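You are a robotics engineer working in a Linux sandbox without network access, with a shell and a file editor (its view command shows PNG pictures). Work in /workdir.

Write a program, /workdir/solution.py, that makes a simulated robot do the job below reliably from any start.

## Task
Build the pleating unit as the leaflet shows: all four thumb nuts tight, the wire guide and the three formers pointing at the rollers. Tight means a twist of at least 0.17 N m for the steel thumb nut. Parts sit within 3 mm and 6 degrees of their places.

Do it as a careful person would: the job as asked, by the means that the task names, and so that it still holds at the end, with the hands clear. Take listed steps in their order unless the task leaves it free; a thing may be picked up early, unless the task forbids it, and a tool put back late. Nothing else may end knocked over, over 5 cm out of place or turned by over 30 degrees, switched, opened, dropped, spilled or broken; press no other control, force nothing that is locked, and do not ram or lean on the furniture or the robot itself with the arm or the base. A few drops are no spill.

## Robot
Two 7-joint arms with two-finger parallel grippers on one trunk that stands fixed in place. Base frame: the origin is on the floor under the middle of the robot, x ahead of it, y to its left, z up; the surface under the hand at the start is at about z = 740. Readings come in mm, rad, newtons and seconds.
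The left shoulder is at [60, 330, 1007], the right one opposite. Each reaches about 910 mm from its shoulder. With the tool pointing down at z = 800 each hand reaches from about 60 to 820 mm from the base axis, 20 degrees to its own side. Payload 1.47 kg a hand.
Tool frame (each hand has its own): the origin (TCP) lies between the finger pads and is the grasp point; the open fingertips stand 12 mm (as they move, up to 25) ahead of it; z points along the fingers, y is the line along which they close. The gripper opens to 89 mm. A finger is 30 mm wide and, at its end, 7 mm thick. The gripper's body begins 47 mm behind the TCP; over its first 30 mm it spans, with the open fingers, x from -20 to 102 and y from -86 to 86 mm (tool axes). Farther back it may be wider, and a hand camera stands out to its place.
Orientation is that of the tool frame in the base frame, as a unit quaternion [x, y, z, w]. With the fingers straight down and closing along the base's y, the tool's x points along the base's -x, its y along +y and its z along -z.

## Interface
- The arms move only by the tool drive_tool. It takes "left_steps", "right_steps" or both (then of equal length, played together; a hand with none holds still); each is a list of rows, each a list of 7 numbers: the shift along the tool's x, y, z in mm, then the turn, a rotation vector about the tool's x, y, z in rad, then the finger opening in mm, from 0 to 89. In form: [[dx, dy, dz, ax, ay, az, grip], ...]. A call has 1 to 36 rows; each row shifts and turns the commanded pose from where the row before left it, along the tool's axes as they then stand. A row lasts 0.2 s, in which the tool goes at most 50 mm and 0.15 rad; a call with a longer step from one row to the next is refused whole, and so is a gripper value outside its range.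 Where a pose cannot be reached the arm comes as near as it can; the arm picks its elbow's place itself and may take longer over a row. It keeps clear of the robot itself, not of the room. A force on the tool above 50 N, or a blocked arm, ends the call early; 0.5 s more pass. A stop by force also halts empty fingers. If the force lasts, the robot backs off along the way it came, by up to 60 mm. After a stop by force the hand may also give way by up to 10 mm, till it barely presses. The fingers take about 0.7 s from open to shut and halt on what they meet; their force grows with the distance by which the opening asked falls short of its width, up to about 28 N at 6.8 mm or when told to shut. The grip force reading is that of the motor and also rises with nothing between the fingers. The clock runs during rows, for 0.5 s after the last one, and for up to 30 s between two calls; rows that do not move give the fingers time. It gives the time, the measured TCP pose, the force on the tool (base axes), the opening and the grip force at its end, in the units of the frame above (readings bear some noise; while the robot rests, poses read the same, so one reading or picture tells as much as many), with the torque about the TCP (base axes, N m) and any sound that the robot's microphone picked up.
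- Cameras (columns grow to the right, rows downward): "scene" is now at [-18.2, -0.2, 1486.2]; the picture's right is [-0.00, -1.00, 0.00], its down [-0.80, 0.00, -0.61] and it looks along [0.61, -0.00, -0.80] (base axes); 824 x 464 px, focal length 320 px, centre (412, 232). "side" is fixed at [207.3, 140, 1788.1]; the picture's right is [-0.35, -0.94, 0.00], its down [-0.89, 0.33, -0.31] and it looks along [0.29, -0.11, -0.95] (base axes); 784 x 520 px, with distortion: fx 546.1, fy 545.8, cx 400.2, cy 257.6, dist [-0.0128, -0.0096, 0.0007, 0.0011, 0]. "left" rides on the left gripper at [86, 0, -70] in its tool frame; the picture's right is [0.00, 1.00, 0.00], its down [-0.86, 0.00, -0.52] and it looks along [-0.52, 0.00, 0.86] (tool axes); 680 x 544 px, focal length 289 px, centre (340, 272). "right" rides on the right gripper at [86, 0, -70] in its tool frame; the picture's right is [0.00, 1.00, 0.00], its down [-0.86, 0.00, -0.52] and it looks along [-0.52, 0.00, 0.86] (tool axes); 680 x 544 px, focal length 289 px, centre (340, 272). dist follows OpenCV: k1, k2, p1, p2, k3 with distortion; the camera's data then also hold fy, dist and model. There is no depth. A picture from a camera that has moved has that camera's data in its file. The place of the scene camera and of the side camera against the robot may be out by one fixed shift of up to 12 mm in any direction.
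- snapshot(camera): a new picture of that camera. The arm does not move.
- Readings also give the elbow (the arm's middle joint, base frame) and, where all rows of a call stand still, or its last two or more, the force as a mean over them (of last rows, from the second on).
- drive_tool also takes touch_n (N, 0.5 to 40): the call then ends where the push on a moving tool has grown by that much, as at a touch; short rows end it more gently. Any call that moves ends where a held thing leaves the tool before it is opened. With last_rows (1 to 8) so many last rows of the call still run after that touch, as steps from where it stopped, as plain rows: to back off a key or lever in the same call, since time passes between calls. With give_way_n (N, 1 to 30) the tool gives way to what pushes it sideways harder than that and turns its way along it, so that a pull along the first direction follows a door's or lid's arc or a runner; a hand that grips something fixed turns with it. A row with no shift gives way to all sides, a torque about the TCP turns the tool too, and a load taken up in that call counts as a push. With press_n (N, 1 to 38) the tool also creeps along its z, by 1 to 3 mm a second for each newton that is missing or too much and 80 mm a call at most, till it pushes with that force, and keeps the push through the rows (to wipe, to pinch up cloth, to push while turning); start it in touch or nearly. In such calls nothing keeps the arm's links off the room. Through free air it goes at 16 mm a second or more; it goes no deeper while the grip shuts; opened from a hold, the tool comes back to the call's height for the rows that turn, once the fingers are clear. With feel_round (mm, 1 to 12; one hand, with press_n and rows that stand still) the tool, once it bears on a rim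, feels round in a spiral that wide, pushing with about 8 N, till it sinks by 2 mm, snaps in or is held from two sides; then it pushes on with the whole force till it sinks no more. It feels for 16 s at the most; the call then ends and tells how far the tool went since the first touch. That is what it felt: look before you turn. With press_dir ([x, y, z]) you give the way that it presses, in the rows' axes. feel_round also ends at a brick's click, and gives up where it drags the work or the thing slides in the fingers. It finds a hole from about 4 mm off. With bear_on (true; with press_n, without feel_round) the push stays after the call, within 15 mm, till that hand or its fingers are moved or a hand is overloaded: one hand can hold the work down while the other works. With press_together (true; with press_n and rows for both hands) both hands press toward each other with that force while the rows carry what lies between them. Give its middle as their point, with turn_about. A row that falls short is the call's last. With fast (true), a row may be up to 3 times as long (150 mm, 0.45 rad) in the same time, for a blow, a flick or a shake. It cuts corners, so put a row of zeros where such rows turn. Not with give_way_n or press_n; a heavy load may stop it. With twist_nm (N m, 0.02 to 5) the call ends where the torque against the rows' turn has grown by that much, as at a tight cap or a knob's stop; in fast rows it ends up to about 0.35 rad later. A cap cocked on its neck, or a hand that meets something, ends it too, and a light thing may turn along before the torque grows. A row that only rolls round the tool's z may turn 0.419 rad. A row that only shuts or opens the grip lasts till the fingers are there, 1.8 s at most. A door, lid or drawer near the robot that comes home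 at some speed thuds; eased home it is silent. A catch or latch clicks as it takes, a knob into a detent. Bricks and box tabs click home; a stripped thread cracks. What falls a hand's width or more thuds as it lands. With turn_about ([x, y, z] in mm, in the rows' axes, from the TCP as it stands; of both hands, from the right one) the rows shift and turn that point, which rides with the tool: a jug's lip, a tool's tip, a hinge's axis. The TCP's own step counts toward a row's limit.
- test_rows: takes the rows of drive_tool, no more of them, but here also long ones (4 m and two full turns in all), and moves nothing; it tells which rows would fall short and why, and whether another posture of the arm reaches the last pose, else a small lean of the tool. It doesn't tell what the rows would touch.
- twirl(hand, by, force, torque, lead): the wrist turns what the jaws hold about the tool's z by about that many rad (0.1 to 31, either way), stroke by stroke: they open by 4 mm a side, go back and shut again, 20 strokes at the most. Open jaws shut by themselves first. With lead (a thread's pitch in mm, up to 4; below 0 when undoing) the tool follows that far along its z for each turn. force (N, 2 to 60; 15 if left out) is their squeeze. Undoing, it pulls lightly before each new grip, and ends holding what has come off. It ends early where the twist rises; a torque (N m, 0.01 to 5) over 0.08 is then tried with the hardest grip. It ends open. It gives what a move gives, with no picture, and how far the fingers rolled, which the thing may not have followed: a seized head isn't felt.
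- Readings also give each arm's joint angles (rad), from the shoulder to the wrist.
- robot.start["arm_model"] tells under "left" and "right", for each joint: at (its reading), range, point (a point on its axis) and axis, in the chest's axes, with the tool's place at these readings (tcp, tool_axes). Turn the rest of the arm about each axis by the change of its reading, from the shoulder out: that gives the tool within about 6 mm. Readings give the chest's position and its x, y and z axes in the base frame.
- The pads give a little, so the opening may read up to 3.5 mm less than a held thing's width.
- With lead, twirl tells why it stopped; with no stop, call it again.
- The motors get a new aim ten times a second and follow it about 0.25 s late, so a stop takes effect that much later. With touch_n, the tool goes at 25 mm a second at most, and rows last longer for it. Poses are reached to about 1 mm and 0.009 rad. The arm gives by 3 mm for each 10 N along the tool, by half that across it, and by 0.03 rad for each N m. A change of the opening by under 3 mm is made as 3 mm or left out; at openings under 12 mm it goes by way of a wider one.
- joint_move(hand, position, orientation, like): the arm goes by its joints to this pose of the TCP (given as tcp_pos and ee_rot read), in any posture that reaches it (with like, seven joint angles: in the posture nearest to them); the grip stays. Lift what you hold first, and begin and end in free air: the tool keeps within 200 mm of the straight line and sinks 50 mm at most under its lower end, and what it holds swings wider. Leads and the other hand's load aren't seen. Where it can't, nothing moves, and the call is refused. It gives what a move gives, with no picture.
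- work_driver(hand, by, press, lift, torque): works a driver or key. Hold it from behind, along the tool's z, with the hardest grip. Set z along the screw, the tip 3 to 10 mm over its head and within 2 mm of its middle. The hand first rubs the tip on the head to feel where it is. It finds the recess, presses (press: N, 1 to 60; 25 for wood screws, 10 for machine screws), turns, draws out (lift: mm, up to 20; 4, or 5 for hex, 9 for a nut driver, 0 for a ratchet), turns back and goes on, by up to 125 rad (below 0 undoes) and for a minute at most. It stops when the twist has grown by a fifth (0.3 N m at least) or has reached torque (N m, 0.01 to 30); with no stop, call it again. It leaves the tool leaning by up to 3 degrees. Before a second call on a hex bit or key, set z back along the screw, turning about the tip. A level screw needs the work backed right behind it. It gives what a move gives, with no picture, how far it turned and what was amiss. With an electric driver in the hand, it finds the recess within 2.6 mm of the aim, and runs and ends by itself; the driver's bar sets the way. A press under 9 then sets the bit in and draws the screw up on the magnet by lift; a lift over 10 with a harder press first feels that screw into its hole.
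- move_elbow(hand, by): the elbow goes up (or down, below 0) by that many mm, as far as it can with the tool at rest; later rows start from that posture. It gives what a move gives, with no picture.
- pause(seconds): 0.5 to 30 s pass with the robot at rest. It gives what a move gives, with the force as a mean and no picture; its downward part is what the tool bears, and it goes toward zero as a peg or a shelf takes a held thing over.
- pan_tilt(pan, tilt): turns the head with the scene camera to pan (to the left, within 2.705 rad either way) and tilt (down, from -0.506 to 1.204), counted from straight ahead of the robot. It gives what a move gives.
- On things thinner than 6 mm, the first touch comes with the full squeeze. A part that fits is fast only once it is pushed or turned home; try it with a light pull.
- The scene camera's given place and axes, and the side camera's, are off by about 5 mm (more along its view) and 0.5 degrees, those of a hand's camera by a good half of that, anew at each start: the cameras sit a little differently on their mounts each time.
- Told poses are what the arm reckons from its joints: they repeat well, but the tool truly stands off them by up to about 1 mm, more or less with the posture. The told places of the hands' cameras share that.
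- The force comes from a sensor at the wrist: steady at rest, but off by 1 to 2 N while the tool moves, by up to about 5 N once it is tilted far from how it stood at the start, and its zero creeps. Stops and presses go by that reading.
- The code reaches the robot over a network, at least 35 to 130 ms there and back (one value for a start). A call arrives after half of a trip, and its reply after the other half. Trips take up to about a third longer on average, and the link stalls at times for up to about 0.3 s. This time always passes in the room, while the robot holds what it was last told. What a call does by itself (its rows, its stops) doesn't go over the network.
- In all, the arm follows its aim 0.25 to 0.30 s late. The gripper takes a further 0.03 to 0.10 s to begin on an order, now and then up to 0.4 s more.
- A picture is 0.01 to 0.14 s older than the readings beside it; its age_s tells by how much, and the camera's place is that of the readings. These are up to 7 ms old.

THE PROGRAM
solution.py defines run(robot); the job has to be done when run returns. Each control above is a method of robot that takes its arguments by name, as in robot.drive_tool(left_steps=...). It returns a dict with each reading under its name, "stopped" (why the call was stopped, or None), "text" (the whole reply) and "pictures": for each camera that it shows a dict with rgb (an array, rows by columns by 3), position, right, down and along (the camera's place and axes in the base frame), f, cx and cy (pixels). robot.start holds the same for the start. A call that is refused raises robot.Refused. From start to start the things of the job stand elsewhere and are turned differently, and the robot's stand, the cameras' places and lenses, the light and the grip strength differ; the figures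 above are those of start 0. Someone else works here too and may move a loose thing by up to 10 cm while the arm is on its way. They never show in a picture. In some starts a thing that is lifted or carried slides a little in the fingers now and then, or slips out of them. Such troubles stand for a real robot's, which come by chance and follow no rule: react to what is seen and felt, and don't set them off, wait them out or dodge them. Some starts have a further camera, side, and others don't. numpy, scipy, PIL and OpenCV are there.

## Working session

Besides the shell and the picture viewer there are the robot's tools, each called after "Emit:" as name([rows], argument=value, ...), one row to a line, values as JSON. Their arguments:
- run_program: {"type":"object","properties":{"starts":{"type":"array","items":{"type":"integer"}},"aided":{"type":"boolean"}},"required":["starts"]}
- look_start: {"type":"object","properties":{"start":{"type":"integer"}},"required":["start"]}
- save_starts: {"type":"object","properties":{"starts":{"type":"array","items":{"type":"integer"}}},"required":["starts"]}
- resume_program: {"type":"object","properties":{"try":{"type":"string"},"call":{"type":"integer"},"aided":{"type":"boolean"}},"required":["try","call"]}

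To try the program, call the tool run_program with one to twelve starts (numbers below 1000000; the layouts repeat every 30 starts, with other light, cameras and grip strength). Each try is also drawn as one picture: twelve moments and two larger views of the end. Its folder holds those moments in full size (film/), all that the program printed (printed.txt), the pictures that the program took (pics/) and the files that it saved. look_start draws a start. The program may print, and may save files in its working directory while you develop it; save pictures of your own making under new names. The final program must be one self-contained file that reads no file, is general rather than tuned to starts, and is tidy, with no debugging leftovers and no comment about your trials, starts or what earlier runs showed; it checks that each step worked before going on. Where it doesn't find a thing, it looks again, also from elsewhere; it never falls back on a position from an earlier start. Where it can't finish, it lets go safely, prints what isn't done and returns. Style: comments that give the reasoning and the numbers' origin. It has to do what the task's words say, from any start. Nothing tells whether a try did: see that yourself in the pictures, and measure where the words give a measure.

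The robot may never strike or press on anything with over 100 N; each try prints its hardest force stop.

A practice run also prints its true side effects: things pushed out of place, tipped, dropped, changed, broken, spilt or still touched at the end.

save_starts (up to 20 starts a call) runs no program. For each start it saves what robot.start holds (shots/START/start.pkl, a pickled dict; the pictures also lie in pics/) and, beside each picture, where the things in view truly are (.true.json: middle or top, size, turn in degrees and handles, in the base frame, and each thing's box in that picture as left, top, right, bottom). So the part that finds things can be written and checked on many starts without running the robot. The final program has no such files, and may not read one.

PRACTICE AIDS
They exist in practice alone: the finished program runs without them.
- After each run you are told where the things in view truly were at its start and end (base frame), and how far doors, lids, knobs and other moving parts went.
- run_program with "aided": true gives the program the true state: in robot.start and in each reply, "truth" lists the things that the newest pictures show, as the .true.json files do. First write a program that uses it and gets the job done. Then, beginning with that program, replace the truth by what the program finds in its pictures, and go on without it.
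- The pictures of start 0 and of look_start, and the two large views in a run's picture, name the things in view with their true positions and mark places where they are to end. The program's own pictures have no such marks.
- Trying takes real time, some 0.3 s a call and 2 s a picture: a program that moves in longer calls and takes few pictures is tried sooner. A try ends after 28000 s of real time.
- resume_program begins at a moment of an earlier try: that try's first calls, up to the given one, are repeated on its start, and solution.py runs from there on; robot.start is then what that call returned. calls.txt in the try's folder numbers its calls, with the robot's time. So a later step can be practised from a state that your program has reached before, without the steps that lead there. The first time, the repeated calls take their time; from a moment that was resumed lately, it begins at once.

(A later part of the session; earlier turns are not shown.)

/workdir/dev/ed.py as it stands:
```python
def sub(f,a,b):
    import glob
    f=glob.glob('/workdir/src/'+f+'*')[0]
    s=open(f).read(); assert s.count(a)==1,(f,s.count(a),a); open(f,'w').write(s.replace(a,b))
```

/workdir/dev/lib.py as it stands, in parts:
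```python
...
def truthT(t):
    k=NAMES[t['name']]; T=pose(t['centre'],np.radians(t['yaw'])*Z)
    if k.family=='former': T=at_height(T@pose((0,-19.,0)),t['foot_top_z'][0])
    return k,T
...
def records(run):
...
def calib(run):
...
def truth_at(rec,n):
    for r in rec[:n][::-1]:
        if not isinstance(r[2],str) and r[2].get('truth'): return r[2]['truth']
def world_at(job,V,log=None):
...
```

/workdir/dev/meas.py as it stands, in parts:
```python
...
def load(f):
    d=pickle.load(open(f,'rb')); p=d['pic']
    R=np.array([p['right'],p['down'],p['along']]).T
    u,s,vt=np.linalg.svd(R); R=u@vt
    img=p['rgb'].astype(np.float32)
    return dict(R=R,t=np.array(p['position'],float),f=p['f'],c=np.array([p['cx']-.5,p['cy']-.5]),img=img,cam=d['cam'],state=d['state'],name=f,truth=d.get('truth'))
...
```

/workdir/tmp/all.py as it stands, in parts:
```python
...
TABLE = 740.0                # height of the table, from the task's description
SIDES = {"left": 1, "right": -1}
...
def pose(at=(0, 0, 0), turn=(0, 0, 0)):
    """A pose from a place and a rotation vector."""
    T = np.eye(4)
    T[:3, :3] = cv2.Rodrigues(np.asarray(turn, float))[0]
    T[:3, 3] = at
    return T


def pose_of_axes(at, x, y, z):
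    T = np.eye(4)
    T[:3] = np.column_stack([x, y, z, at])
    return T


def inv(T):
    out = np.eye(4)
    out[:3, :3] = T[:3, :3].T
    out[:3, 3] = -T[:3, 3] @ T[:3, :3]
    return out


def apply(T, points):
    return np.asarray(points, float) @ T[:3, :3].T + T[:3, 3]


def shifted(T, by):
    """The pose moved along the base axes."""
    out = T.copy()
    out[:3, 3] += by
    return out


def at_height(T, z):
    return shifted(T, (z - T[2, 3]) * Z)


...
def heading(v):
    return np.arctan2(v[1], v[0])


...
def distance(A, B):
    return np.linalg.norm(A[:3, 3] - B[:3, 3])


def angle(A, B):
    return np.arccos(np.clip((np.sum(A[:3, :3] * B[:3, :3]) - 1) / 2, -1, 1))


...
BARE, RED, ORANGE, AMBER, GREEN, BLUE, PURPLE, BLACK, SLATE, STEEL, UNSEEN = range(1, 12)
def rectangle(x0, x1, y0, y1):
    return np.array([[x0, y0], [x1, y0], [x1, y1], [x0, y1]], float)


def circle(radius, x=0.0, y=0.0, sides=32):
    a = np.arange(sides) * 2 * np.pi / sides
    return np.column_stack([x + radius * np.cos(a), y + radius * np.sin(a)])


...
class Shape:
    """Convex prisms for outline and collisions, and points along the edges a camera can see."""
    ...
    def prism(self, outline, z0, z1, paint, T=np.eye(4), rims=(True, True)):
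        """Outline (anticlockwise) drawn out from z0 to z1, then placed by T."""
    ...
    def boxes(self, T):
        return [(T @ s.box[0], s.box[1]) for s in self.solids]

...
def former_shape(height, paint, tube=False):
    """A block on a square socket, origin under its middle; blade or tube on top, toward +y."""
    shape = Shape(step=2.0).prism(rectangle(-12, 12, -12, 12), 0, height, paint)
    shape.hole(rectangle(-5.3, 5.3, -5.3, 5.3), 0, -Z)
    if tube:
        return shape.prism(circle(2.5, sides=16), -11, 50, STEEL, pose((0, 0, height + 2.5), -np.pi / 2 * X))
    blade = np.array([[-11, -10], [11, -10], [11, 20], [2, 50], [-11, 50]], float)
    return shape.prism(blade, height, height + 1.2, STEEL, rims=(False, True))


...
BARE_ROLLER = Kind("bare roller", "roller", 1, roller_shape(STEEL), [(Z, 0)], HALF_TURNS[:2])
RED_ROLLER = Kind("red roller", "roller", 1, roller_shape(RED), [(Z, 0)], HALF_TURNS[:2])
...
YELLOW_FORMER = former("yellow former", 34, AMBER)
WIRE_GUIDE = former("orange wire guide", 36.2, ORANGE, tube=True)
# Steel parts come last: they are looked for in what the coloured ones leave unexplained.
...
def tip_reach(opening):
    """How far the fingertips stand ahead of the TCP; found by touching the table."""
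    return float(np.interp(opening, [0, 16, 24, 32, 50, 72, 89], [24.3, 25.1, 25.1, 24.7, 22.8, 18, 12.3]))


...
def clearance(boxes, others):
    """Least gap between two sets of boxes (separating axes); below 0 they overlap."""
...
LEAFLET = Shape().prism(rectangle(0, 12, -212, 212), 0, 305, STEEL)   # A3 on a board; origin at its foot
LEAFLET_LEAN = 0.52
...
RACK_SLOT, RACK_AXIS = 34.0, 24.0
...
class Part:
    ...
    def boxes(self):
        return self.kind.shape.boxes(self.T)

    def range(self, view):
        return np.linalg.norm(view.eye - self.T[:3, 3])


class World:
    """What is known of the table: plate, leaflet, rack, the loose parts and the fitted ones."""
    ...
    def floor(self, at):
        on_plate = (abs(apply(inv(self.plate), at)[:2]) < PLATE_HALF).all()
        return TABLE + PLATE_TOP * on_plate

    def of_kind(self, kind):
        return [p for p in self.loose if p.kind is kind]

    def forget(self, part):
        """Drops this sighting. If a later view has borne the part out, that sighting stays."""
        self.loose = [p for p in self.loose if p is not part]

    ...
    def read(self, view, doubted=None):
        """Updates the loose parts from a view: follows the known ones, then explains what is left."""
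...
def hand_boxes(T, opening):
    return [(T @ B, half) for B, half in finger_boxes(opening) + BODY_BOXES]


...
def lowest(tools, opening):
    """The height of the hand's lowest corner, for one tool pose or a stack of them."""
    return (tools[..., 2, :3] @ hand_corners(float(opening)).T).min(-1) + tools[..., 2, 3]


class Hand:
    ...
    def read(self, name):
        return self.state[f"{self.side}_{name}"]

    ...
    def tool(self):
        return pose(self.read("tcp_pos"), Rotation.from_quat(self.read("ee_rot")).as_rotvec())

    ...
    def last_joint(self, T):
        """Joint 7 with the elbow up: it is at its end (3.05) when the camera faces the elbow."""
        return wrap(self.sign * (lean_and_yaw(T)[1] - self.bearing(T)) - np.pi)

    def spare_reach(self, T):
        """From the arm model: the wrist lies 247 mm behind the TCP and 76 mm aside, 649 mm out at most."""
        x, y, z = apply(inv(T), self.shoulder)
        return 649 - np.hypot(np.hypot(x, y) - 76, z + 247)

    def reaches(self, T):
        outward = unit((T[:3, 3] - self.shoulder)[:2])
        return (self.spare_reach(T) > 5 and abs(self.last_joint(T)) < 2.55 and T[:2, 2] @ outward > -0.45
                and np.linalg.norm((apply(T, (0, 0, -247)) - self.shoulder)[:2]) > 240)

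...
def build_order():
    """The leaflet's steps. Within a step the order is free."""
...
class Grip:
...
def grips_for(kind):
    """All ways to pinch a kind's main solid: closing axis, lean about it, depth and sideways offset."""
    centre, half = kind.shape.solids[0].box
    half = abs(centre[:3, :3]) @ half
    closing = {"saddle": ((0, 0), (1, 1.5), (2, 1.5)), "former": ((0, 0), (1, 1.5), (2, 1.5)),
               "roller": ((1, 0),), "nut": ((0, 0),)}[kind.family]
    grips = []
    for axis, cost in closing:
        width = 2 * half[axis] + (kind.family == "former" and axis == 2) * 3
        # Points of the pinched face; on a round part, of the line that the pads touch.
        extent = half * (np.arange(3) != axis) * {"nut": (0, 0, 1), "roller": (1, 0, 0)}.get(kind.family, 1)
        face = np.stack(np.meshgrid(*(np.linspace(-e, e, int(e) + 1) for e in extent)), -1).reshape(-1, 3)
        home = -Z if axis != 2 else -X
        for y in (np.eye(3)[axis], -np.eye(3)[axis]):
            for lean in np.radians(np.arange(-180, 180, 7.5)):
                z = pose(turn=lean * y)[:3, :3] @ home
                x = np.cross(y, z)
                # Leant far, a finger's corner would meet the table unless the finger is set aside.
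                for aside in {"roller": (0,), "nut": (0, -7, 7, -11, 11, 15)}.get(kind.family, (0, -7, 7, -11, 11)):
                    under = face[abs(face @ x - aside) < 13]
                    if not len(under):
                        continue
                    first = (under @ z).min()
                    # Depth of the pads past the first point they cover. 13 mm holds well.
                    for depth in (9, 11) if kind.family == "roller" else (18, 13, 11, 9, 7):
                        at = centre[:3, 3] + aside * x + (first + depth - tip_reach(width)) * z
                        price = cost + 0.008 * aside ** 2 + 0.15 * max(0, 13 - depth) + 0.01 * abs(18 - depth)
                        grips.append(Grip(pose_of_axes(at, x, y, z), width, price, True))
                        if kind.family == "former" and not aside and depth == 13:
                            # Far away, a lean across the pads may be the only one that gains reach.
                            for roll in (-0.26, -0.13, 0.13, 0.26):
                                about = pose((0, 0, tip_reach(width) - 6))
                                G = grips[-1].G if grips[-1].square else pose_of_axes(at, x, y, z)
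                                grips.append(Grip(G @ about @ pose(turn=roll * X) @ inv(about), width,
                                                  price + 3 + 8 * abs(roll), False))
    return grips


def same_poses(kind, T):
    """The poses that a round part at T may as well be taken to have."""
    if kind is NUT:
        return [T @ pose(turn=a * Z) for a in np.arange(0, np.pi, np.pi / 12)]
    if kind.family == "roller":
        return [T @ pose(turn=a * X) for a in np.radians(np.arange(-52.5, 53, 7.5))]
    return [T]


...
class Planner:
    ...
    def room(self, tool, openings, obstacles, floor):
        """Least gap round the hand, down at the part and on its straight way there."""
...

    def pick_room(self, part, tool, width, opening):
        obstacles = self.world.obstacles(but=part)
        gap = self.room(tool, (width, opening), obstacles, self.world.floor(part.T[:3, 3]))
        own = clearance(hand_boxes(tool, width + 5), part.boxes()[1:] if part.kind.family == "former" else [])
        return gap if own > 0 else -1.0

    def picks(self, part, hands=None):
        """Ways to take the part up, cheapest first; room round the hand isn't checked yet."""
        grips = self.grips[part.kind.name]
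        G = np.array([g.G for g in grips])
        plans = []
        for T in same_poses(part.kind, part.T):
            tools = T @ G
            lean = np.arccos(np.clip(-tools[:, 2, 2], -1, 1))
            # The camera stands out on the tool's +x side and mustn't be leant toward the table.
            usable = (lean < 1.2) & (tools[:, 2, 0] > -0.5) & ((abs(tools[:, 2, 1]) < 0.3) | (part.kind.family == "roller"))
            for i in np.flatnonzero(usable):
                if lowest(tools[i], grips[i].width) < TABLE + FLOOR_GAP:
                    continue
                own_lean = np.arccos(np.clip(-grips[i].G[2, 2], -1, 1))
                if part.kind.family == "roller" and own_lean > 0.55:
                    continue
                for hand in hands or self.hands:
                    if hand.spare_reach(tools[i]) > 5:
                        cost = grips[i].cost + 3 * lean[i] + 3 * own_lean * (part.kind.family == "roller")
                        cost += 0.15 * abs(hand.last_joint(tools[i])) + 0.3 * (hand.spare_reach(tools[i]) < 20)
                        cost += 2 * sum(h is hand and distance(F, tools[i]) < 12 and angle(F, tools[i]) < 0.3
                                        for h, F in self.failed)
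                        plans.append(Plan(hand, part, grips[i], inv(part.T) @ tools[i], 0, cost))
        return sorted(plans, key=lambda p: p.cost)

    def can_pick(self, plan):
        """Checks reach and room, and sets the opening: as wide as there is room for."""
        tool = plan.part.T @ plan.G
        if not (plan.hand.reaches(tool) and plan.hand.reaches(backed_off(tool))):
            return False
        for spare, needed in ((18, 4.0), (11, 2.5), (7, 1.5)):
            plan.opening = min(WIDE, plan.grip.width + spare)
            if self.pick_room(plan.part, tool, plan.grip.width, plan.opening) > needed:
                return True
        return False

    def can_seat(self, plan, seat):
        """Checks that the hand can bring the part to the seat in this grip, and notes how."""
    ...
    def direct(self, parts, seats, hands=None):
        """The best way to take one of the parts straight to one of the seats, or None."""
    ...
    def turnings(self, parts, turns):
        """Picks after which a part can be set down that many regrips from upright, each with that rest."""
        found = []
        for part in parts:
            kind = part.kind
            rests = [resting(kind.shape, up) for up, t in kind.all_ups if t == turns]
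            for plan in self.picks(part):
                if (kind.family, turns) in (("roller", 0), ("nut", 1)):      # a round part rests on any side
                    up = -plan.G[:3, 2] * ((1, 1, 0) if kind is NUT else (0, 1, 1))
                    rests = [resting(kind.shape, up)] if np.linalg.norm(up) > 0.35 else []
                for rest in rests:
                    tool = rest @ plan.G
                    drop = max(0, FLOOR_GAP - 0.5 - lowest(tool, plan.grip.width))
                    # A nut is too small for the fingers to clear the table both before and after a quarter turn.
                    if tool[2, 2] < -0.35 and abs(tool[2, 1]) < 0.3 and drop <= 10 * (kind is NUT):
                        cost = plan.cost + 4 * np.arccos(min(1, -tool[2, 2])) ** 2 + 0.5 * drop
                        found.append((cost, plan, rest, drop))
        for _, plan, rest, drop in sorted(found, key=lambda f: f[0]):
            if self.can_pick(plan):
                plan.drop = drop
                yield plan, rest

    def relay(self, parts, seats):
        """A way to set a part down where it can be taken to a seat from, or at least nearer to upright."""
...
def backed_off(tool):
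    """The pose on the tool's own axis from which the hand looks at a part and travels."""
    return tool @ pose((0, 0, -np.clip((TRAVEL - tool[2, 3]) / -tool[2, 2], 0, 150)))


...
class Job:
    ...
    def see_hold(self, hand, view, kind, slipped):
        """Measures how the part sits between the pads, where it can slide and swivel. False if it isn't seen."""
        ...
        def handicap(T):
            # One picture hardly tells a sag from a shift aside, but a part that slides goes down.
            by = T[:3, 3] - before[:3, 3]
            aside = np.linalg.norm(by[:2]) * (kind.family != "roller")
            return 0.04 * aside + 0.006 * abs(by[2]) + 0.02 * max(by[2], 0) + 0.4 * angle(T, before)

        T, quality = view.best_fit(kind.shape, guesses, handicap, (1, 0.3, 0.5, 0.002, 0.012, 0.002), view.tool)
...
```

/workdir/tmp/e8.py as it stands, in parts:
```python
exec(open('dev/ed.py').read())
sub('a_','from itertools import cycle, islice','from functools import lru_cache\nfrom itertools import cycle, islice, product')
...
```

```bash
cd /workdir && python - <<'E'
exec(open('dev/ed.py').read())
sub('b_','''    shape = Shape(step=2.0).prism(rectangle(-12, 12, -12, 12), 0, height, paint)
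''','''    shape = Shape(step=2.0).prism(rectangle(-11.8, 11.8, -11.8, 11.8), 0, height, paint)   # 24 less a bevel
''')
sub('b_','shape.prism(circle(2.5, sides=16), -11, 50, STEEL, pose((0, 0, height + 2.5), -np.pi / 2 * X))','shape.prism(circle(3, sides=16), -10, 49.5, STEEL, pose((0, 0, height + 2.9), -np.pi / 2 * X))')
sub('b_','"orange wire guide", 36.2','"orange wire guide", 34.8')
sub('g_','''            return 0.04 * aside + 0.006 * abs(by[2]) + 0.02 * max(by[2], 0) + 0.4 * angle(T, before)
''','''            moved = slipped and (distance(T, before) > 1.2 or angle(T, before) > 0.03)
            return 0.06 * moved + 0.04 * aside + 0.006 * abs(by[2]) + 0.02 * max(by[2], 0) + 0.4 * angle(T, before)
''')
E
cat > tmp/k6.py <<'E'
exec(open('dev/lib.py').read())
import re,io
_LOG=io.StringIO(); E={}; rng=np.random.default_rng(0)
for run in sys.argv[1:]:
    job,V,rec=calib(run); prev=None
    L=open(f'runs/{run}/log.txt').read().splitlines(); grip=False
    for l in L:
        if 'gripped' in l: grip=True
        m=re.match(r'\[(\d+) t=\d+\] hold',l)
        if not m: continue
        n=int(m[1]); v=V[n](); hand=[h for h in job.hands if h.side==rec[n-1][1]['camera']][0]
        tip=apply(v.tool,(0,0,20))
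        t=min(truth_at(rec,n),key=lambda t:np.linalg.norm(t['centre']-tip)); kind,T=truthT(t)
        first,grip=grip,False
        if t['tilt']>2 and kind.family!='roller': continue
        if kind.family=='former': T=at_height(T,t['foot_top_z'][0])
        e=inv(v.tool)@T
        if first:
            hand.hold=e.copy(); hand.hold[1,3]=0; hand.hold[0,3]+=rng.normal()*.5; ok=job.see_hold(hand,v,kind,False); d=hand.hold[:3,3]-e[:3,3]; prev=hand.hold.copy(); e0=e
            E.setdefault((kind.name,'grip'),[]).append(d)
            if not ok or np.linalg.norm(d)>1.7: print(run,n,kind.name,'grip',ok,d,_LOG.getvalue().splitlines()[-2][-12:])
            continue
        if prev is None or distance(e,e0)>2: print(run,n,'true slide',e[:3,3]-e0[:3,3])
        for dz in (0,-3):
            hand.hold=inv(v.tool)@shifted(v.tool@prev,-dz*Z)
            ok=job.see_hold(hand,v,kind,True); d=hand.hold[:3,3]-prev[:3,3]
            E.setdefault((kind.name,dz),[]).append(d)
            if not ok or np.linalg.norm(d)>1.2 or angle(hand.hold,prev)>.03: print(run,n,kind.name,dz,ok,d,round(angle(hand.hold,prev),2),_LOG.getvalue().splitlines()[-2][-12:])
for k,e in sorted(E.items(),key=str):
    if k[1]!=-3: print(k,len(e),np.mean(e,0),np.std(e,0))
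E
python tmp/k6.py 013_start0 013_start5 013_start8 > tmp/o1 2>&1 & python tmp/k6.py 012_start0 012_start5 012_start8 012_start10 > tmp/o2 2>&1; wait; cat tmp/o1; grep -v "^(" tmp/o2
```

```text
013_start5 75 bare roller grip False [-0.06  0.4   0.  ] fit 0.46 0.9
013_start5 137 red roller grip False [0.18 0.37 0.  ] it 0.28 0.79
013_start5 141 red roller -3 True [ 0.74 -0.4  -2.49] 0.03 it 0.61 0.96
013_start5 399 true slide [ 1.88  1.48 -0.01]
013_start8 139 red roller -3 True [-1.17 -0.03 -0.54] 0.01 it 0.87 0.97
('bare roller', 'grip') 3 [ 0.24  0.14 -0.01] [0.22 0.19 0.05]
('bare roller', 0) 4 [-0.07 -0.   -0.21] [0.11 0.06 0.11]
('black saddle', 'grip') 6 [ 0.03 -0.06 -0.27] [0.28 0.59 0.08]
('black saddle', 0) 6 [-0.03 -0.02 -0.  ] [0.06 0.02 0.04]
('blue saddle', 'grip') 6 [ 0.27 -0.09 -0.01] [0.27 0.49 0.09]
('blue saddle', 0) 6 [ 0.07  0.   -0.05] [0.17 0.03 0.13]
('gold saddle', 'grip') 7 [0.49 0.18 0.09] [0.26 0.38 0.12]
('gold saddle', 0) 6 [ 0.07 -0.02 -0.04] [0.07 0.03 0.07]
('green former', 'grip') 3 [-0.02  0.49  0.41] [0.06 0.12 0.19]
('green former', 0) 3 [-0.08 -0.    0.02] [0.46 0.03 0.34]
('orange wire guide', 'grip') 6 [-0.18  0.52  0.07] [0.6  0.37 0.22]
('orange wire guide', 0) 5 [ 0.2   0.03 -0.04] [0.2  0.04 0.1 ]
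('purple former', 'grip') 3 [-0.05  0.18  0.35] [0.24 0.3  0.1 ]
('purple former', 0) 3 [ 0.24 -0.03  0.03] [0.16 0.03 0.18]
('red roller', 'grip') 3 [0.49 0.51 0.12] [0.34 0.1  0.2 ]
('red roller', 0) 3 [-0.04  0.02 -0.1 ] [0.68 0.03 0.28]
('thumb nut', 'grip') 16 [0.3  0.27 0.  ] [0.48 0.43 0.12]
('thumb nut', 0) 12 [ 0.07 -0.   -0.05] [0.08 0.06 0.09]
('yellow former', 'grip') 4 [0.54 0.13 0.2 ] [0.29 0.41 0.35]
('yellow former', 0) 3 [ 0.14 -0.05 -0.04] [0.01 0.06 0.2 ]
012_start0 81 true slide [-1.21  1.39  4.59]
012_start0 81 bare roller 0 True [-0.21 -0.01  4.22] 0.07 it 0.85 0.96
012_start0 81 bare roller -3 True [-0.94 -0.01  4.26] 0.06 it 0.89 0.96
012_start0 87 true slide [-0.94  1.32  4.13]
012_start0 87 bare roller 0 True [-0.18 -0.03  4.47] 0.03 it 0.93 0.96
012_start0 87 bare roller -3 True [-0.15 -0.05  3.88] 0.06 it 0.85 0.95
012_start5 89 bare roller grip False [-0.37 -0.07  0.  ] it 0.48 0.91
012_start5 93 bare roller -3 True [1.18 0.3  2.81] 0.04 it 0.67 0.89
012_start5 165 red roller grip False [0.52 0.68 0.  ] it 0.41 0.96
012_start5 169 red roller -3 True [ 0.4   0.06 -2.71] 0.07 fit 0.6 0.97
012_start10 104 bare roller 0 True [ 0.07 -0.11 -0.7 ] 0.04 it 0.89 0.92
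012_start10 104 bare roller -3 True [ 0.08 -0.11 -0.69] 0.04 it 0.89 0.92
012_start10 113 true slide [ 0.94 -0.16 -1.78]
012_start10 113 bare roller 0 True [ 0.15 -0.2   5.36] 0.08 it 0.55 0.88
012_start10 113 bare roller -3 True [ 0.8  -0.18  2.05] 0.07 it 0.53 0.92
012_start10 127 bare roller grip False [-0.16  0.12  0.  ] it 0.38 0.81
012_start10 149 bare roller grip True [-21.49   0.13   0.28] it 0.55 0.72
012_start10 152 bare roller 0 True [20.53 -0.15  0.02] 0.01 it 0.91 0.92
012_start10 152 bare roller -3 True [20.53 -0.15  0.02] 0.01 it 0.91 0.92
012_start10 161 true slide [-0.4  -0.03 -1.99]
012_start10 161 bare roller 0 False [ 0.  0. -0.] 0.0 fit 0.48 0.8
012_start10 161 bare roller -3 True [20.44 -0.1  -0.69] 0.08 fit 0.6 0.92
012_start10 168 true slide [ 0.42  0.08 -3.49]
012_start10 168 bare roller 0 False [-0. -0.  0.] 0.0 it 0.36 0.81
012_start10 168 bare roller -3 False [ 0.24  0.   -2.99] 0.0 it 0.49 0.81
012_start10 186 bare roller grip False [ 0.98 -0.11  0.  ] fit 0.23 0.9
012_start10 189 bare roller 0 True [0.21 0.03 0.16] 0.1 it 0.69 0.93
012_start10 189 bare roller -3 True [0.26 0.02 0.16] 0.1 it 0.72 0.93
```

```bash
cd /workdir && grep -h "leaflet" runs/01[1-3]*/log.txt; grep -B8 -A3 "did not close" runs/013_start8/log.txt | cut -c1-200; cat > tmp/plates.py <<'E'
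import cv2,json,numpy as np,pickle
out={}
for s in range(30):
    est=[]
    for c in('scene','side'):
        try: j=json.load(open(f'shots/{s}/pics/000_{c}.json'))
        except: continue
        im=cv2.imread(f'shots/{s}/pics/000_{c}.png')[:,:,::-1].astype(float)
        x,y=np.meshgrid(np.arange(400,850,2.),np.arange(-300,350,2.)); P=np.stack([x,y,0*x+753],-1)-j['position']
        q=P@np.array([j['right'],j['down'],j['along']]).T; f=j.get('f') or j.get('fx')
        u=(q[...,0]/q[...,2]*f+j['cx']).astype(np.float32); v=(q[...,1]/q[...,2]*f+j['cy']).astype(np.float32)
        m=cv2.remap(im,u,v,1); g=np.median(m[...,1]); dark=((m[...,1]<.55*g)&(m[...,2]>m[...,0])&(m[...,1]>.17*g)&(m[...,2]<1.6*m[...,1])).astype(np.float32)
        T=np.pad(np.ones((130,77),np.float32),6,constant_values=-1.5)
        r=cv2.matchTemplate(dark,T,cv2.TM_CCORR); _,b,_,w=cv2.minMaxLoc(r); est.append((round(b/10010,2),400+2*(w[0]+44),-300+2*(w[1]+71)))
    b=max(est); out[s]=(round((b[1]-2)/50)*50+2,round(b[2]/50)*50); print(s,b,end='; ')
pickle.dump(out,open('tmp/plates.pkl','wb'))
E
python tmp/plates.py
```

```text
[28 t=54] plate [602.68  -0.27] leaflet [827.73  34.39] rack [715.91 283.7 ] n 16
[28 t=53] plate [602.59   0.2 ] leaflet [812.56 -15.22] rack [715.8  333.73] n 16
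[28 t=55] plate [602.7  -0.3] leaflet [827.76  39.37] rack [715.79 283.31] n 16
[28 t=55] plate [602.34 100.69] leaflet [824.26 141.14] rack [653.34 434.34] n 14
[28 t=54] plate [602.65  99.88] leaflet [818.68 124.68] rack [683.18 397.54] n 16
[28 t=54] plate [602.49  50.02] leaflet [761.45  90.19] rack [680.98 383.01] n 16
[28 t=54] plate [602.65  -0.36] leaflet [827.74  39.1 ] rack [715.81 284.1 ] n 16
[28 t=55] plate [652.1  50. ] leaflet [838.26 -34.65] rack [704.42 367.56] n 16
[28 t=54] plate [602.67  99.86] leaflet [818.69 119.65] rack [683.03 399.06] n 16
[28 t=55] plate [602.43  50.1 ] leaflet [761.37  90.32] rack [680.93 383.25] n 16
[145 t=290]    down to 7 height 6.79 [-0.4, 0.1, -2.6] [-0.05, -0.05, 0.0]
[146 t=293]    down to -2 height 0.89 [-0.2, 0.1, -0.9] [0.17, -0.02, -0.01]
[150 t=298] plate [0.27 0.09] 0.45 0.9
[150 t=298]    fit 0.83 0.99
[150 t=298] seat red roller [0.5  0.08 1.57] 3.37 0.83 | est-true [-0.14 -0.79  1.37] yaw 90.0 tilt 0
[150 t=298] PLAN blue saddle [511. 292. 748.] turns 0.0 q 0.88 left w 16.0 open 34.0 lean 0.0 G [ 0.   0.  20.1] cost 0.86 -> left blue saddle drop 8
[152 t=303]    again [ 0.19 -0.43  0.  ] 0.0 0.93 False True
[156 t=310] gripped blue saddle 0.0 16.0 [0.11 0.21 0.  ] [-0.2, 0.1, 0.5]
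[157 t=311] TROUBLE the fingers did not close properly on the blue saddle
[160 t=314] PLAN blue saddle [447. 313. 748.] turns 0.0 q 0.9 left w 16.0 open 34.0 lean 0.0 G [ 0.   0.  20.1] cost 0.86 -> left blue saddle drop 8
[162 t=316]    again [ -65.43 -577.56    0.  ] 1.26 0.93 False False
[162 t=316]    again [ 0.52 -0.03  0.  ] 0.0 0.93 False True
0 (0.9, 612, -4); 1 (0.91, 610, 8); 2 (0.93, 606, 6); 3 (0.97, 598, 160); 4 (0.94, 606, 10); 5 (0.94, 604, 96); 6 (0.95, 608, -10); 7 (0.98, 594, 90); 8 (0.97, 596, 48); 9 (0.91, 648, 42); 10 (0.93, 596, 110); 11 (0.94, 610, 98); 12 (0.94, 606, 60); 13 (0.94, 606, 154); 14 (0.95, 642, 6); 15 (0.89, 610, 92); 16 (0.9, 652, 48); 17 (0.98, 608, 104); 18 (0.98, 600, -54); 19 (0.96, 598, 150); 20 (0.96, 610, 2); 21 (0.9, 602, 56); 22 (0.96, 598, 8); 23 (0.95, 602, 158); 24 (0.97, 600, -48); 25 (0.94, 652, -42); 26 (0.91, 650, -40); 27 (0.89, 666, 50); 28 (0.95, 654, 48); 29 (0.9, 610, 6); 
```

```bash
cd /workdir && python - <<'E'
exec(open('dev/ed.py').read())
sub('f_','''                        grips.append(Grip(pose_of_axes(at, x, y, z), width, price, True))
                        if kind.family == "former" and not aside and depth == 13:
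                            # Far away, a lean across the pads may be the only one that gains reach.
                            for roll in (-0.26, -0.13, 0.13, 0.26):
                                about = pose((0, 0, tip_reach(width) - 6))
                                G = grips[-1].G if grips[-1].square else pose_of_axes(at, x, y, z)
                                grips.append(Grip(G @ about @ pose(turn=roll * X) @ inv(about), width,
                                                  price + 3 + 8 * abs(roll), False))
    return grips
''','''                        G = pose_of_axes(at, x, y, z)
                        grips.append(Grip(G, width, price, True))
                        if kind.family in ("former", "saddle") and depth == 13 and width < 40 and abs(aside) != 7:
                            # Far away, a lean across the pads may be the only one that gains reach.
                            pads = pose((0, 0, tip_reach(width) - 6))
                            grips += [Grip(G @ pads @ pose(turn=roll * X) @ inv(pads), width, price + 3 + 8 * abs(roll), False)
                                      for roll in (-0.39, -0.26, -0.13, 0.13, 0.26, 0.39)]
    return grips
''')
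sub('f_','''for aside in {"roller": (0,), "nut": (0, -7, 7, -11, 11, 15)}.get(kind.family, (0, -7, 7, -11, 11)):''',
 '''for aside in asides:''')
sub('f_','''    grips = []
    for axis, cost in closing:''','''    asides = (0,) if kind.family == "roller" else (0, -7, 7, -11, 11, *{"nut": [15], "saddle": [-20, 20]}.get(kind.family, []))
    grips = []
    for axis, cost in closing:''')
sub('f_','''    def pick_room(self, part, tool, width, opening):
        obstacles = self.world.obstacles(but=part)
        gap = self.room(tool, (width, opening), obstacles, self.world.floor(part.T[:3, 3]))
        own = clearance(hand_boxes(tool, width + 5), part.boxes()[1:] if part.kind.family == "former" else [])
        return gap if own > 0 else -1.0
''','''    def pick_room(self, plan):
        """Least gap to other things. It is below 0 too if the hand would meet the part before the pads do."""
        part, grip, tool = plan.part, plan.grip, plan.part.T @ plan.G
        if part.kind.family == "former" and clearance(hand_boxes(tool, grip.width + 5), part.boxes()[1:]) < 0:
            return -1.0
        if not grip.square and clearance(hand_boxes(tool, plan.opening), part.boxes()) < 1.5:
            return -1.0
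        return self.room(tool, (grip.width, plan.opening), self.world.obstacles(but=part), self.world.floor(part.T[:3, 3]))
''')
sub('f_','self.pick_room(plan.part, tool, plan.grip.width, plan.opening)','self.pick_room(plan)')
sub('f_','((abs(tools[:, 2, 1]) < 0.3) |','((abs(tools[:, 2, 1]) < 0.4) |')
sub('f_','if tool[2, 2] < -0.35 and abs(tool[2, 1]) < 0.3 and','if tool[2, 2] < -0.35 and abs(tool[2, 1]) < 0.4 and')
E
cat > tmp/k17.py <<'E'
exec(open('dev/lib.py').read())
job,V,rec=calib('013_start0'); plates=pickle.load(open('tmp/plates.pkl','rb')); plates[27]=(652,50)
seed=int(sys.argv[1]); prob=float(sys.argv[2]); rng=np.random.default_rng(seed); P=None
for s in eval(sys.argv[3]):
    truth=json.load(open(f'shots/{s}/pics/000_scene.true.json'))['things']
    plate=pose((*plates[s],TABLE)); parts=[Part(*truthT(t)) for t in truth]
    for lx in range(159,260,5):
        leaf=plate@pose((lx,rng.uniform(-60,60),0),LEAFLET_LEAN*Y)
        if min(clearance(p.boxes(),LEAFLET.boxes(leaf)) for p in parts)>12: break
    W=World(plate,leaf); W.loose=parts
    for p in parts:
        if p.kind.family=='roller' and abs(p.T[2,3]-764)<.1:
            a=p.T[:3,1]*np.sign(p.T[0,1]); W.rack=at_height(shifted(p.T,(1 if p.kind is BARE_ROLLER else -1)*RACK_SLOT*a),TABLE)
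    if P is None: P=Planner(W,job.hands)
    P.world=W; out=[]; t0=time.time(); worst=0
    for seats in build_order():
        kind=seats[0].kind; n=0
        while seats and n<10:
            n+=1; t1=time.time(); ps=W.of_kind(kind)
            plan=P.direct(ps,seats) or P.relay(ps,seats); worst=max(worst,time.time()-t1)
            if plan is None:
                out.append(f"NONE {kind.name} {ps[0].T[:2,3].round()} y{np.degrees(heading(ps[0].T[:3,0])):.0f}{'m' if hasattr(ps[0],'moved') else ''} lf{lx}"); W.forget(ps[0]); W.fitted.append(Part(kind,plate@seats.pop().T)); continue
            part=plan.part
            if not hasattr(part,'moved') and rng.random()<prob:
                for _ in range(50):
                    a=rng.uniform(0,6.3); T=shifted(part.T,rng.uniform(60,100)*np.array([np.cos(a),np.sin(a),0]))
                    if kind.family=='roller': T=at_height(T,756)
                    if clearance(kind.shape.boxes(T),W.obstacles(but=part))>15 and max(np.linalg.norm(T[:2,3]-h.shoulder[:2]) for h in job.hands)>0 and min(np.linalg.norm(T[:2,3]-h.shoulder[:2]) for h in job.hands)<830: part.T=T; break
                part.moved=1; continue
            if plan.seat: W.forget(part); W.fitted.append(Part(kind,plate@plan.seated)); seats.remove(plan.seat)
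            else: part.T=shifted(plan.goal@inv(plan.G),-plan.drop*Z); out.append(kind.name[:2]+('~' if not plan.grip.square else '')+(f'{plan.cost:.0f}'))
        if seats: out.append('LOOP '+kind.name)
    print(s,' '.join(out),f'{time.time()-t0:.0f}s/{worst:.0f}',flush=True)
E
python tmp/k17.py 0 0 "range(0,15)" > tmp/o1 2>&1 & python tmp/k17.py 0 0 "range(15,30)" > tmp/o2 2>&1; wait; cat tmp/o1 tmp/o2
```

```text
0 th0 7s/1
1 th1 7s/1
2 th0 ye2 7s/1
3  6s/1
4  5s/1
5 th0 pu~5 ye1 or~10 10s/2
6 th1 6s/1
7 th0 6s/1
8 th0 th0 gr~5 9s/1
9 th0 pu1 6s/1
10 th0 ye2 8s/1
11 go2 th0 7s/1
12 th0 th0 7s/1
13 th0 pu1 7s/1
14 th0 gr~10 7s/1
15 gr~5 7s/1
16 bl~9 th0 gr~6 9s/1
17 th1 6s/1
18 go4 th0 7s/1
19 pu~9 ye1 7s/1
20 th0 6s/1
21 ye~5 7s/1
22 bl5 th0 8s/1
23 th2 6s/1
24 th0 7s/1
25 th0 th0 ye~5 9s/2
26 th0 th0 ye1 8s/1
27 go5 NONE red roller [846. 402.] y88 lf169 th0 gr1 ye~6 11s/2
28 th0 ye3 or1 9s/2
29 th1 7s/1
```

```bash
cd /workdir && cat > tmp/k14.py <<'E'
exec(open('dev/lib.py').read())
job,V,rec=calib('013_start27'); W=world_at(job,V); P=Planner(W,job.hands)
part=W.of_kind(RED_ROLLER)[0]; print(part.T, W.rack); W.forget(W.of_kind(BARE_ROLLER)[0])
pl=P.picks(part); print(len(pl)); seats=build_order()[3]
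for p in pl[:200:max(1,len(pl)//20)]:
    t=part.T@p.G
    ob=W.obstacles(but=part)
    bx=[b for b in hand_boxes(t,p.grip.width+7)]
    gaps=[(round(clearance(bx,[o]),1),i) for i,o in enumerate(ob)]
    print(p.hand.side,round(p.cost,2),p.grip.G[:3,3],'lean',np.degrees(np.arccos(-t[2,2])).round(),'camz',t[2,0].round(2),t[2,1].round(2),p.hand.reaches(t),p.hand.reaches(backed_off(t)),round(p.hand.spare_reach(t)),round(p.hand.last_joint(t),2),sorted(gaps)[:2],[round(lowest(t,o)-740,1) for o in(32,39,43,50)],P.can_pick(p),P.can_seat(p,seats[0]))
E
python tmp/k14.py
```

```text
[[  0.04  -1.     0.   844.81]
 [  1.     0.04   0.   401.83]
 [  0.     0.     1.   756.  ]
 [  0.     0.     0.     1.  ]] [[  0.51  -0.86   0.   704.52]
 [  0.86   0.51   0.   367.63]
 [  0.     0.     1.   740.  ]
 [  0.     0.     0.     1.  ]]
0
```

```bash
cd /workdir && python - <<'E'
exec(open('dev/ed.py').read())
sub('f_','for depth in (9, 11) if kind.family == "roller" else (18, 13, 11, 9, 7):','for depth in (11, 9, 7, 5, 4) if kind.family == "roller" else (18, 13, 11, 9, 7):')
sub('f_','''+ 0.01 * abs(18 - depth)
''','''+ 0.01 * abs(18 - depth)
                        if kind.family == "roller" and depth < 9:      # only good for fetching it nearer
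                            price += 3
''')
sub('f_','np.arange(-52.5, 53, 7.5)','np.arange(-45, 46, 3.75)')
E
python tmp/k14.py | tail -12; python tmp/k17.py 0 0 "[10,27]"; python tmp/k17.py 1 0.5 "range(0,15)" > tmp/o1 2>&1 & python tmp/k17.py 1 0.5 "range(15,30)" > tmp/o2 2>&1; wait; cat tmp/o1 tmp/o2 | grep -E "NONE|LOOP|Err"
```

```text
left 6.43 [-5.39  0.   20.1 ] lean 21.0 camz 0.25 0.26 True True 7 1.56 [(np.float64(16.0), 11), (30.0, 0)] [np.float64(2.7), np.float64(2.5), np.float64(2.3), np.float64(2.1)] True True
left 6.51 [ 2.91  0.   22.08] lean 20.0 camz 0.12 -0.32 True True 12 -1.79 [(np.float64(14.8), 11), (np.float64(28.4), 10)] [np.float64(4.5), np.float64(4.0), np.float64(3.8), np.float64(3.4)] True True
left 6.75 [-5.9   0.   22.04] lean 21.0 camz 0.25 0.26 True True 7 1.56 [(np.float64(16.0), 11), (30.0, 0)] [np.float64(4.5), np.float64(4.3), np.float64(4.2), np.float64(4.0)] True True
left 6.76 [-6.16  0.   23.  ] lean 24.0 camz -0.25 -0.32 True True 22 -1.58 [(np.float64(14.8), 11), (30.0, 0)] [np.float64(4.1), np.float64(3.7), np.float64(3.4), np.float64(3.0)] True True
left 6.92 [-6.16  0.   23.  ] lean 27.0 camz 0.24 0.38 True True 36 1.57 [(np.float64(11.8), 11), (30.0, 0)] [np.float64(2.8), np.float64(2.1), np.float64(1.8), np.float64(1.1)] False True
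left 7.14 [-8.83  0.   21.31] lean 27.0 camz 0.37 0.26 True True 6 1.62 [(np.float64(16.0), 11), (30.0, 0)] [np.float64(3.0), np.float64(2.8), np.float64(2.7), np.float64(2.4)] True True
left 7.26 [ 6.16  0.   23.  ] lean 27.0 camz 0.24 -0.38 True True 18 -1.87 [(np.float64(12.1), 11), (np.float64(23.7), 10)] [np.float64(2.8), np.float64(2.1), np.float64(1.8), np.float64(1.1)] False True
left 7.43 [-9.98  0.   24.09] lean 29.0 camz 0.36 0.32 True True 21 1.64 [(np.float64(14.8), 11), (30.0, 0)] [np.float64(4.4), np.float64(3.9), np.float64(3.6), np.float64(3.1)] True True
left 7.54 [-9.98  0.   24.09] lean 31.0 camz -0.35 -0.38 True True 34 -1.49 [(np.float64(13.3), 11), (30.0, 0)] [np.float64(3.1), np.float64(2.4), np.float64(2.0), np.float64(1.2)] True True
left 7.62 [-9.98  0.   24.09] lean 27.0 camz 0.37 0.26 True True 6 1.62 [(np.float64(16.0), 11), (30.0, 0)] [np.float64(5.7), np.float64(5.5), np.float64(5.3), np.float64(5.1)] True True
left 8.2 [-13.86   0.    24.  ] lean 37.0 camz -0.46 -0.38 True True 28 -1.42 [(np.float64(13.3), 11), (30.0, 0)] [np.float64(2.7), np.float64(1.9), np.float64(1.5), np.float64(0.8)] False True
left 8.28 [-13.36   0.    23.14] lean 35.0 camz 0.47 0.32 True True 15 1.71 [(np.float64(14.8), 11), (30.0, 0)] [np.float64(3.2), np.float64(2.6), np.float64(2.3), np.float64(1.8)] True True
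10 th0 ye2 8s/1
27 go5 re6 th0 gr1 ye~6 13s/3
12 NONE blue saddle [880. 283.] y79 lf169 th0 th0 11s/1
23 NONE thumb nut [829.  72.] y-51m lf169 or4 11s/1
```

```bash
cd /workdir && cat > tmp/leaf2.py <<'E'
import cv2, numpy as np, pickle, json
np.set_printoptions(suppress=True,precision=1,linewidth=200)
im=cv2.imread('runs/004_start21/pics/014_right.png')[::-1,::-1].copy()
src=np.float32([[1144-952,235],[1716-952,236],[1779-952,705],[1074-952,687]])/1.4
H=cv2.getPerspectiveTransform(src,np.float32([[0,0],[420,0],[420,297],[0,297]]))
ref=cv2.warpPerspective(im,H,(420,297))
sift=cv2.SIFT_create(contrastThreshold=0.01)
k0,d0=sift.detectAndCompute(cv2.cvtColor(cv2.resize(ref,None,fx=2,fy=2),6),None)
out={}; plates=pickle.load(open('tmp/plates.pkl','rb'))
for s in range(30):
    best=None
    for c in('side','scene','left','right'):
        im=cv2.imread(f'shots/{s}/pics/000_{c}.png')
        if im is None: continue
        j=json.load(open(f'shots/{s}/pics/000_{c}.json')); im=cv2.resize(im,None,fx=2,fy=2,interpolation=cv2.INTER_CUBIC)
        k,d=sift.detectAndCompute(cv2.cvtColor(im,6),None)
        m=[a for a,b in cv2.BFMatcher().knnMatch(d0,d,k=2) if a.distance<.8*b.distance]
        if len(m)<8: continue
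        H,inl=cv2.findHomography(np.float32([k0[a.queryIdx].pt for a in m]),np.float32([k[a.trainIdx].pt for a in m]),cv2.RANSAC,4)
        if H is None: continue
        u=cv2.perspectiveTransform(np.float32([[[0,594],[840,594]]]),H)[0]/2; f=j.get('f') or j['fx']
        r=np.c_[(u-(j['cx'],j['cy']))/f,[1,1]]@np.array([j['right'],j['down'],j['along']]); P=j['position']+r*(744-j['position'][2])/r[:,2:]
        if abs(np.linalg.norm(P[0]-P[1])-420)<25 and (best is None or inl.sum()>best[0]): best=(inl.sum(),P)
    P=best[1]; d=P[0]-P[1]; out[s]=(P.mean(0)[:2],np.arctan2(-d[0],d[1])); print(s,out[s][0]-plates[s],round(out[s][1],2),end='; ')
pickle.dump(out,open('tmp/leaves.pkl','wb'))
E
python tmp/leaf2.py; python - <<'E'
s=open('/workdir/tmp/k17.py').read()
a=s.index("    for lx in range"); b=s.index("    W=World(")
s=s[:a]+"    lx=0; lf=pickle.load(open('tmp/leaves.pkl','rb'))[s]; leaf=pose((*(lf[0]-(5,0)),TABLE),lf[1]*Z)@pose(turn=LEAFLET_LEAN*Y)\n"+s[b:]
open('/workdir/tmp/k17.py','w').write(s)
E
(python tmp/k17.py 0 0 "range(0,15)";python tmp/k17.py 2 0.7 "range(0,15)") > tmp/o1 2>&1 & (python tmp/k17.py 0 0 "range(15,30)";python tmp/k17.py 2 0.7 "range(15,30)") > tmp/o2 2>&1; wait; echo; cat tmp/o1 tmp/o2 | grep -E "NONE|LOOP|Err"; cat tmp/o1 tmp/o2 | wc -l
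```

```text
0 [226.8  31.5] -0.01; 1 [217.4  -9.6] -0.04; 2 [228.5 -11.6] -0.03; 3 [168.1 -93.7] -0.03; 4 [224.5  -0.7] -0.04; 5 [212.4  21.3] -0.03; 6 [208.3  11.2] -0.02; 7 [230.   -0.4] -0.02; 8 [164.   46.6] -0.0; 9 [202.5 -68.4] 0.06; 10 [228.3  46.4] 0.03; 11 [225.8  13. ] 0.02; 12 [221.2 -64. ] 0.0; 13 [220.3  24.1] -0.02; 14 [166.8  92.9] 0.16; 15 [204.4  78.3] 0.03; 16 [192.2  -2.7] 0.06; 17 [229.   15.8] -0.01; 18 [212.5 -61.6] -0.05; 19 [196.6  20.6] -0.08; 20 [209.9   2.8] -0.0; 21 [227.7  -0.5] -0.02; 22 [183.1 -27.9] 0.01; 23 [192.6  46.5] -0.09; 24 [216.5   1.3] -0.0; 25 [230.8 -25.6] 0.01; 26 [218.6  -2.2] 0.03; 27 [201.1 -93.9] 0.01; 28 [ 201.6 -118.3] 0.07; 29 [190.5   3.5] 0.02; 
22 NONE black saddle [ 884. -262.] y-166m lf0 th1 13s/1
60
```

```bash
cd /workdir && cat > tmp/calls.py <<'E'
exec(open('dev/lib.py').read())
start,rec=records(sys.argv[1])
for n in range(int(sys.argv[2]),int(sys.argv[3])+1):
    nm,k,r=rec[n-1]
    if nm=='snapshot': continue
    h=[s for s in SIDES if s+'_steps' in k or k.get('hand')==s][0]
    rows=np.array(k.get(h+'_steps',[[0]*7]))
    print(n,nm,h,len(rows),rows[:,:6].sum(0),rows[-1,6],{a:b for a,b in k.items() if 'steps' not in a},'->',r if isinstance(r,str) else (round(r['time']),r[h+'_tcp_pos'],r[h+'_wrist_force'],r[h+'_opening'],(r['stopped'] or '')[:int(sys.argv[4]) if len(sys.argv)>4 else 60]))
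    if len(sys.argv)>5: print('    ',r['text'][:400])
E
python tmp/calls.py 013_start5 457 465 200 | cut -c1-330; python tmp/calls.py 013_start5 461 462 10 1 | grep "^    " | cut -c1-420
```

```text
457 drive_tool right 5 [ 0.51 -0.4  -0.34  0.    0.    0.  ] 0.0 {} -> (826, [555.3, 165.3, 818.6], [-0.3, 0.6, -1.1], 24.2, '')
458 drive_tool right 11 [ 0.04  0.04 10.16  0.    0.    0.  ] 0.0 {'touch_n': 5} -> (828, [555.5, 165.7, 810.8], [-0.8, 0.1, 2.9], 24.2, '')
459 drive_tool right 1 [0.01 0.01 3.56 0.   0.   0.  ] 0.0 {'touch_n': 10} -> (829, [555.5, 165.8, 810.8], [-2.1, -1.0, 8.1], 24.2, '')
460 drive_tool right 13 [ 0.05  0.05 12.56  0.    0.    0.  ] 0.0 {'touch_n': 6} -> (831, [555.7, 166.0, 810.8], [0.0, 0.6, -0.6], 24.2, "stopped in row 6 (right hand): the force on the tool changed by as much as was asked; the commanded pose now lies on the row's line, as far along as the tool got")
461 drive_tool right 10 [0. 0. 0. 0. 0. 0.] 0.0 {'press_n': 25, 'press_dir': [0.004011931797159447, 0.003987932205152342, 0.9999840002719953]} -> (833, [556.9, 166.7, 809.5], [-2.8, -2.4, 23.5], 24.2, '')
462 drive_tool right 4 [ -2.45   0.47 -16.94  -0.01  -0.01  -0.  ] 0.0 {} -> (835, [553.2, 164.8, 808.1], [0.1, 1.0, -0.9], 24.2, '')
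463 drive_tool right 7 [ -1.29   0.37 -91.89   0.     0.     0.  ] 0.0 {} -> (837, [553.3, 164.8, 899.8], [-0.1, 0.9, -1.0], 24.2, '')
464 drive_tool right 12 [-186.11  -25.91    1.51   -0.      0.01   -1.03] 0.0 {} -> (840, [366.7, 102.9, 900.1], [0.2, 1.1, -0.6], 24.2, '')
465 drive_tool right 4 [ 0.1   0.06 86.73  0.    0.    0.  ] 0.0 {} -> (841, [367.0, 102.1, 812.9], [0.1, 0.5, -0.8], 24.2, '')
     time: 833.3
     time: 834.6
```

```bash
cd /workdir && python - <<'E'
import cv2,numpy as np
im=cv2.imread('runs/004_start21/pics/014_right.png')[::-1,::-1].copy()
src=np.float32([[1144-952,235],[1716-952,236],[1779-952,705],[1074-952,687]])/1.4
H=cv2.getPerspectiveTransform(src,np.float32([[0,0],[1260,0],[1260,891],[0,891]]))
cv2.imwrite('tmp/a.png',cv2.warpPerspective(im,H,(1260,891),flags=cv2.INTER_CUBIC))
E
```

```text
(no output)
```

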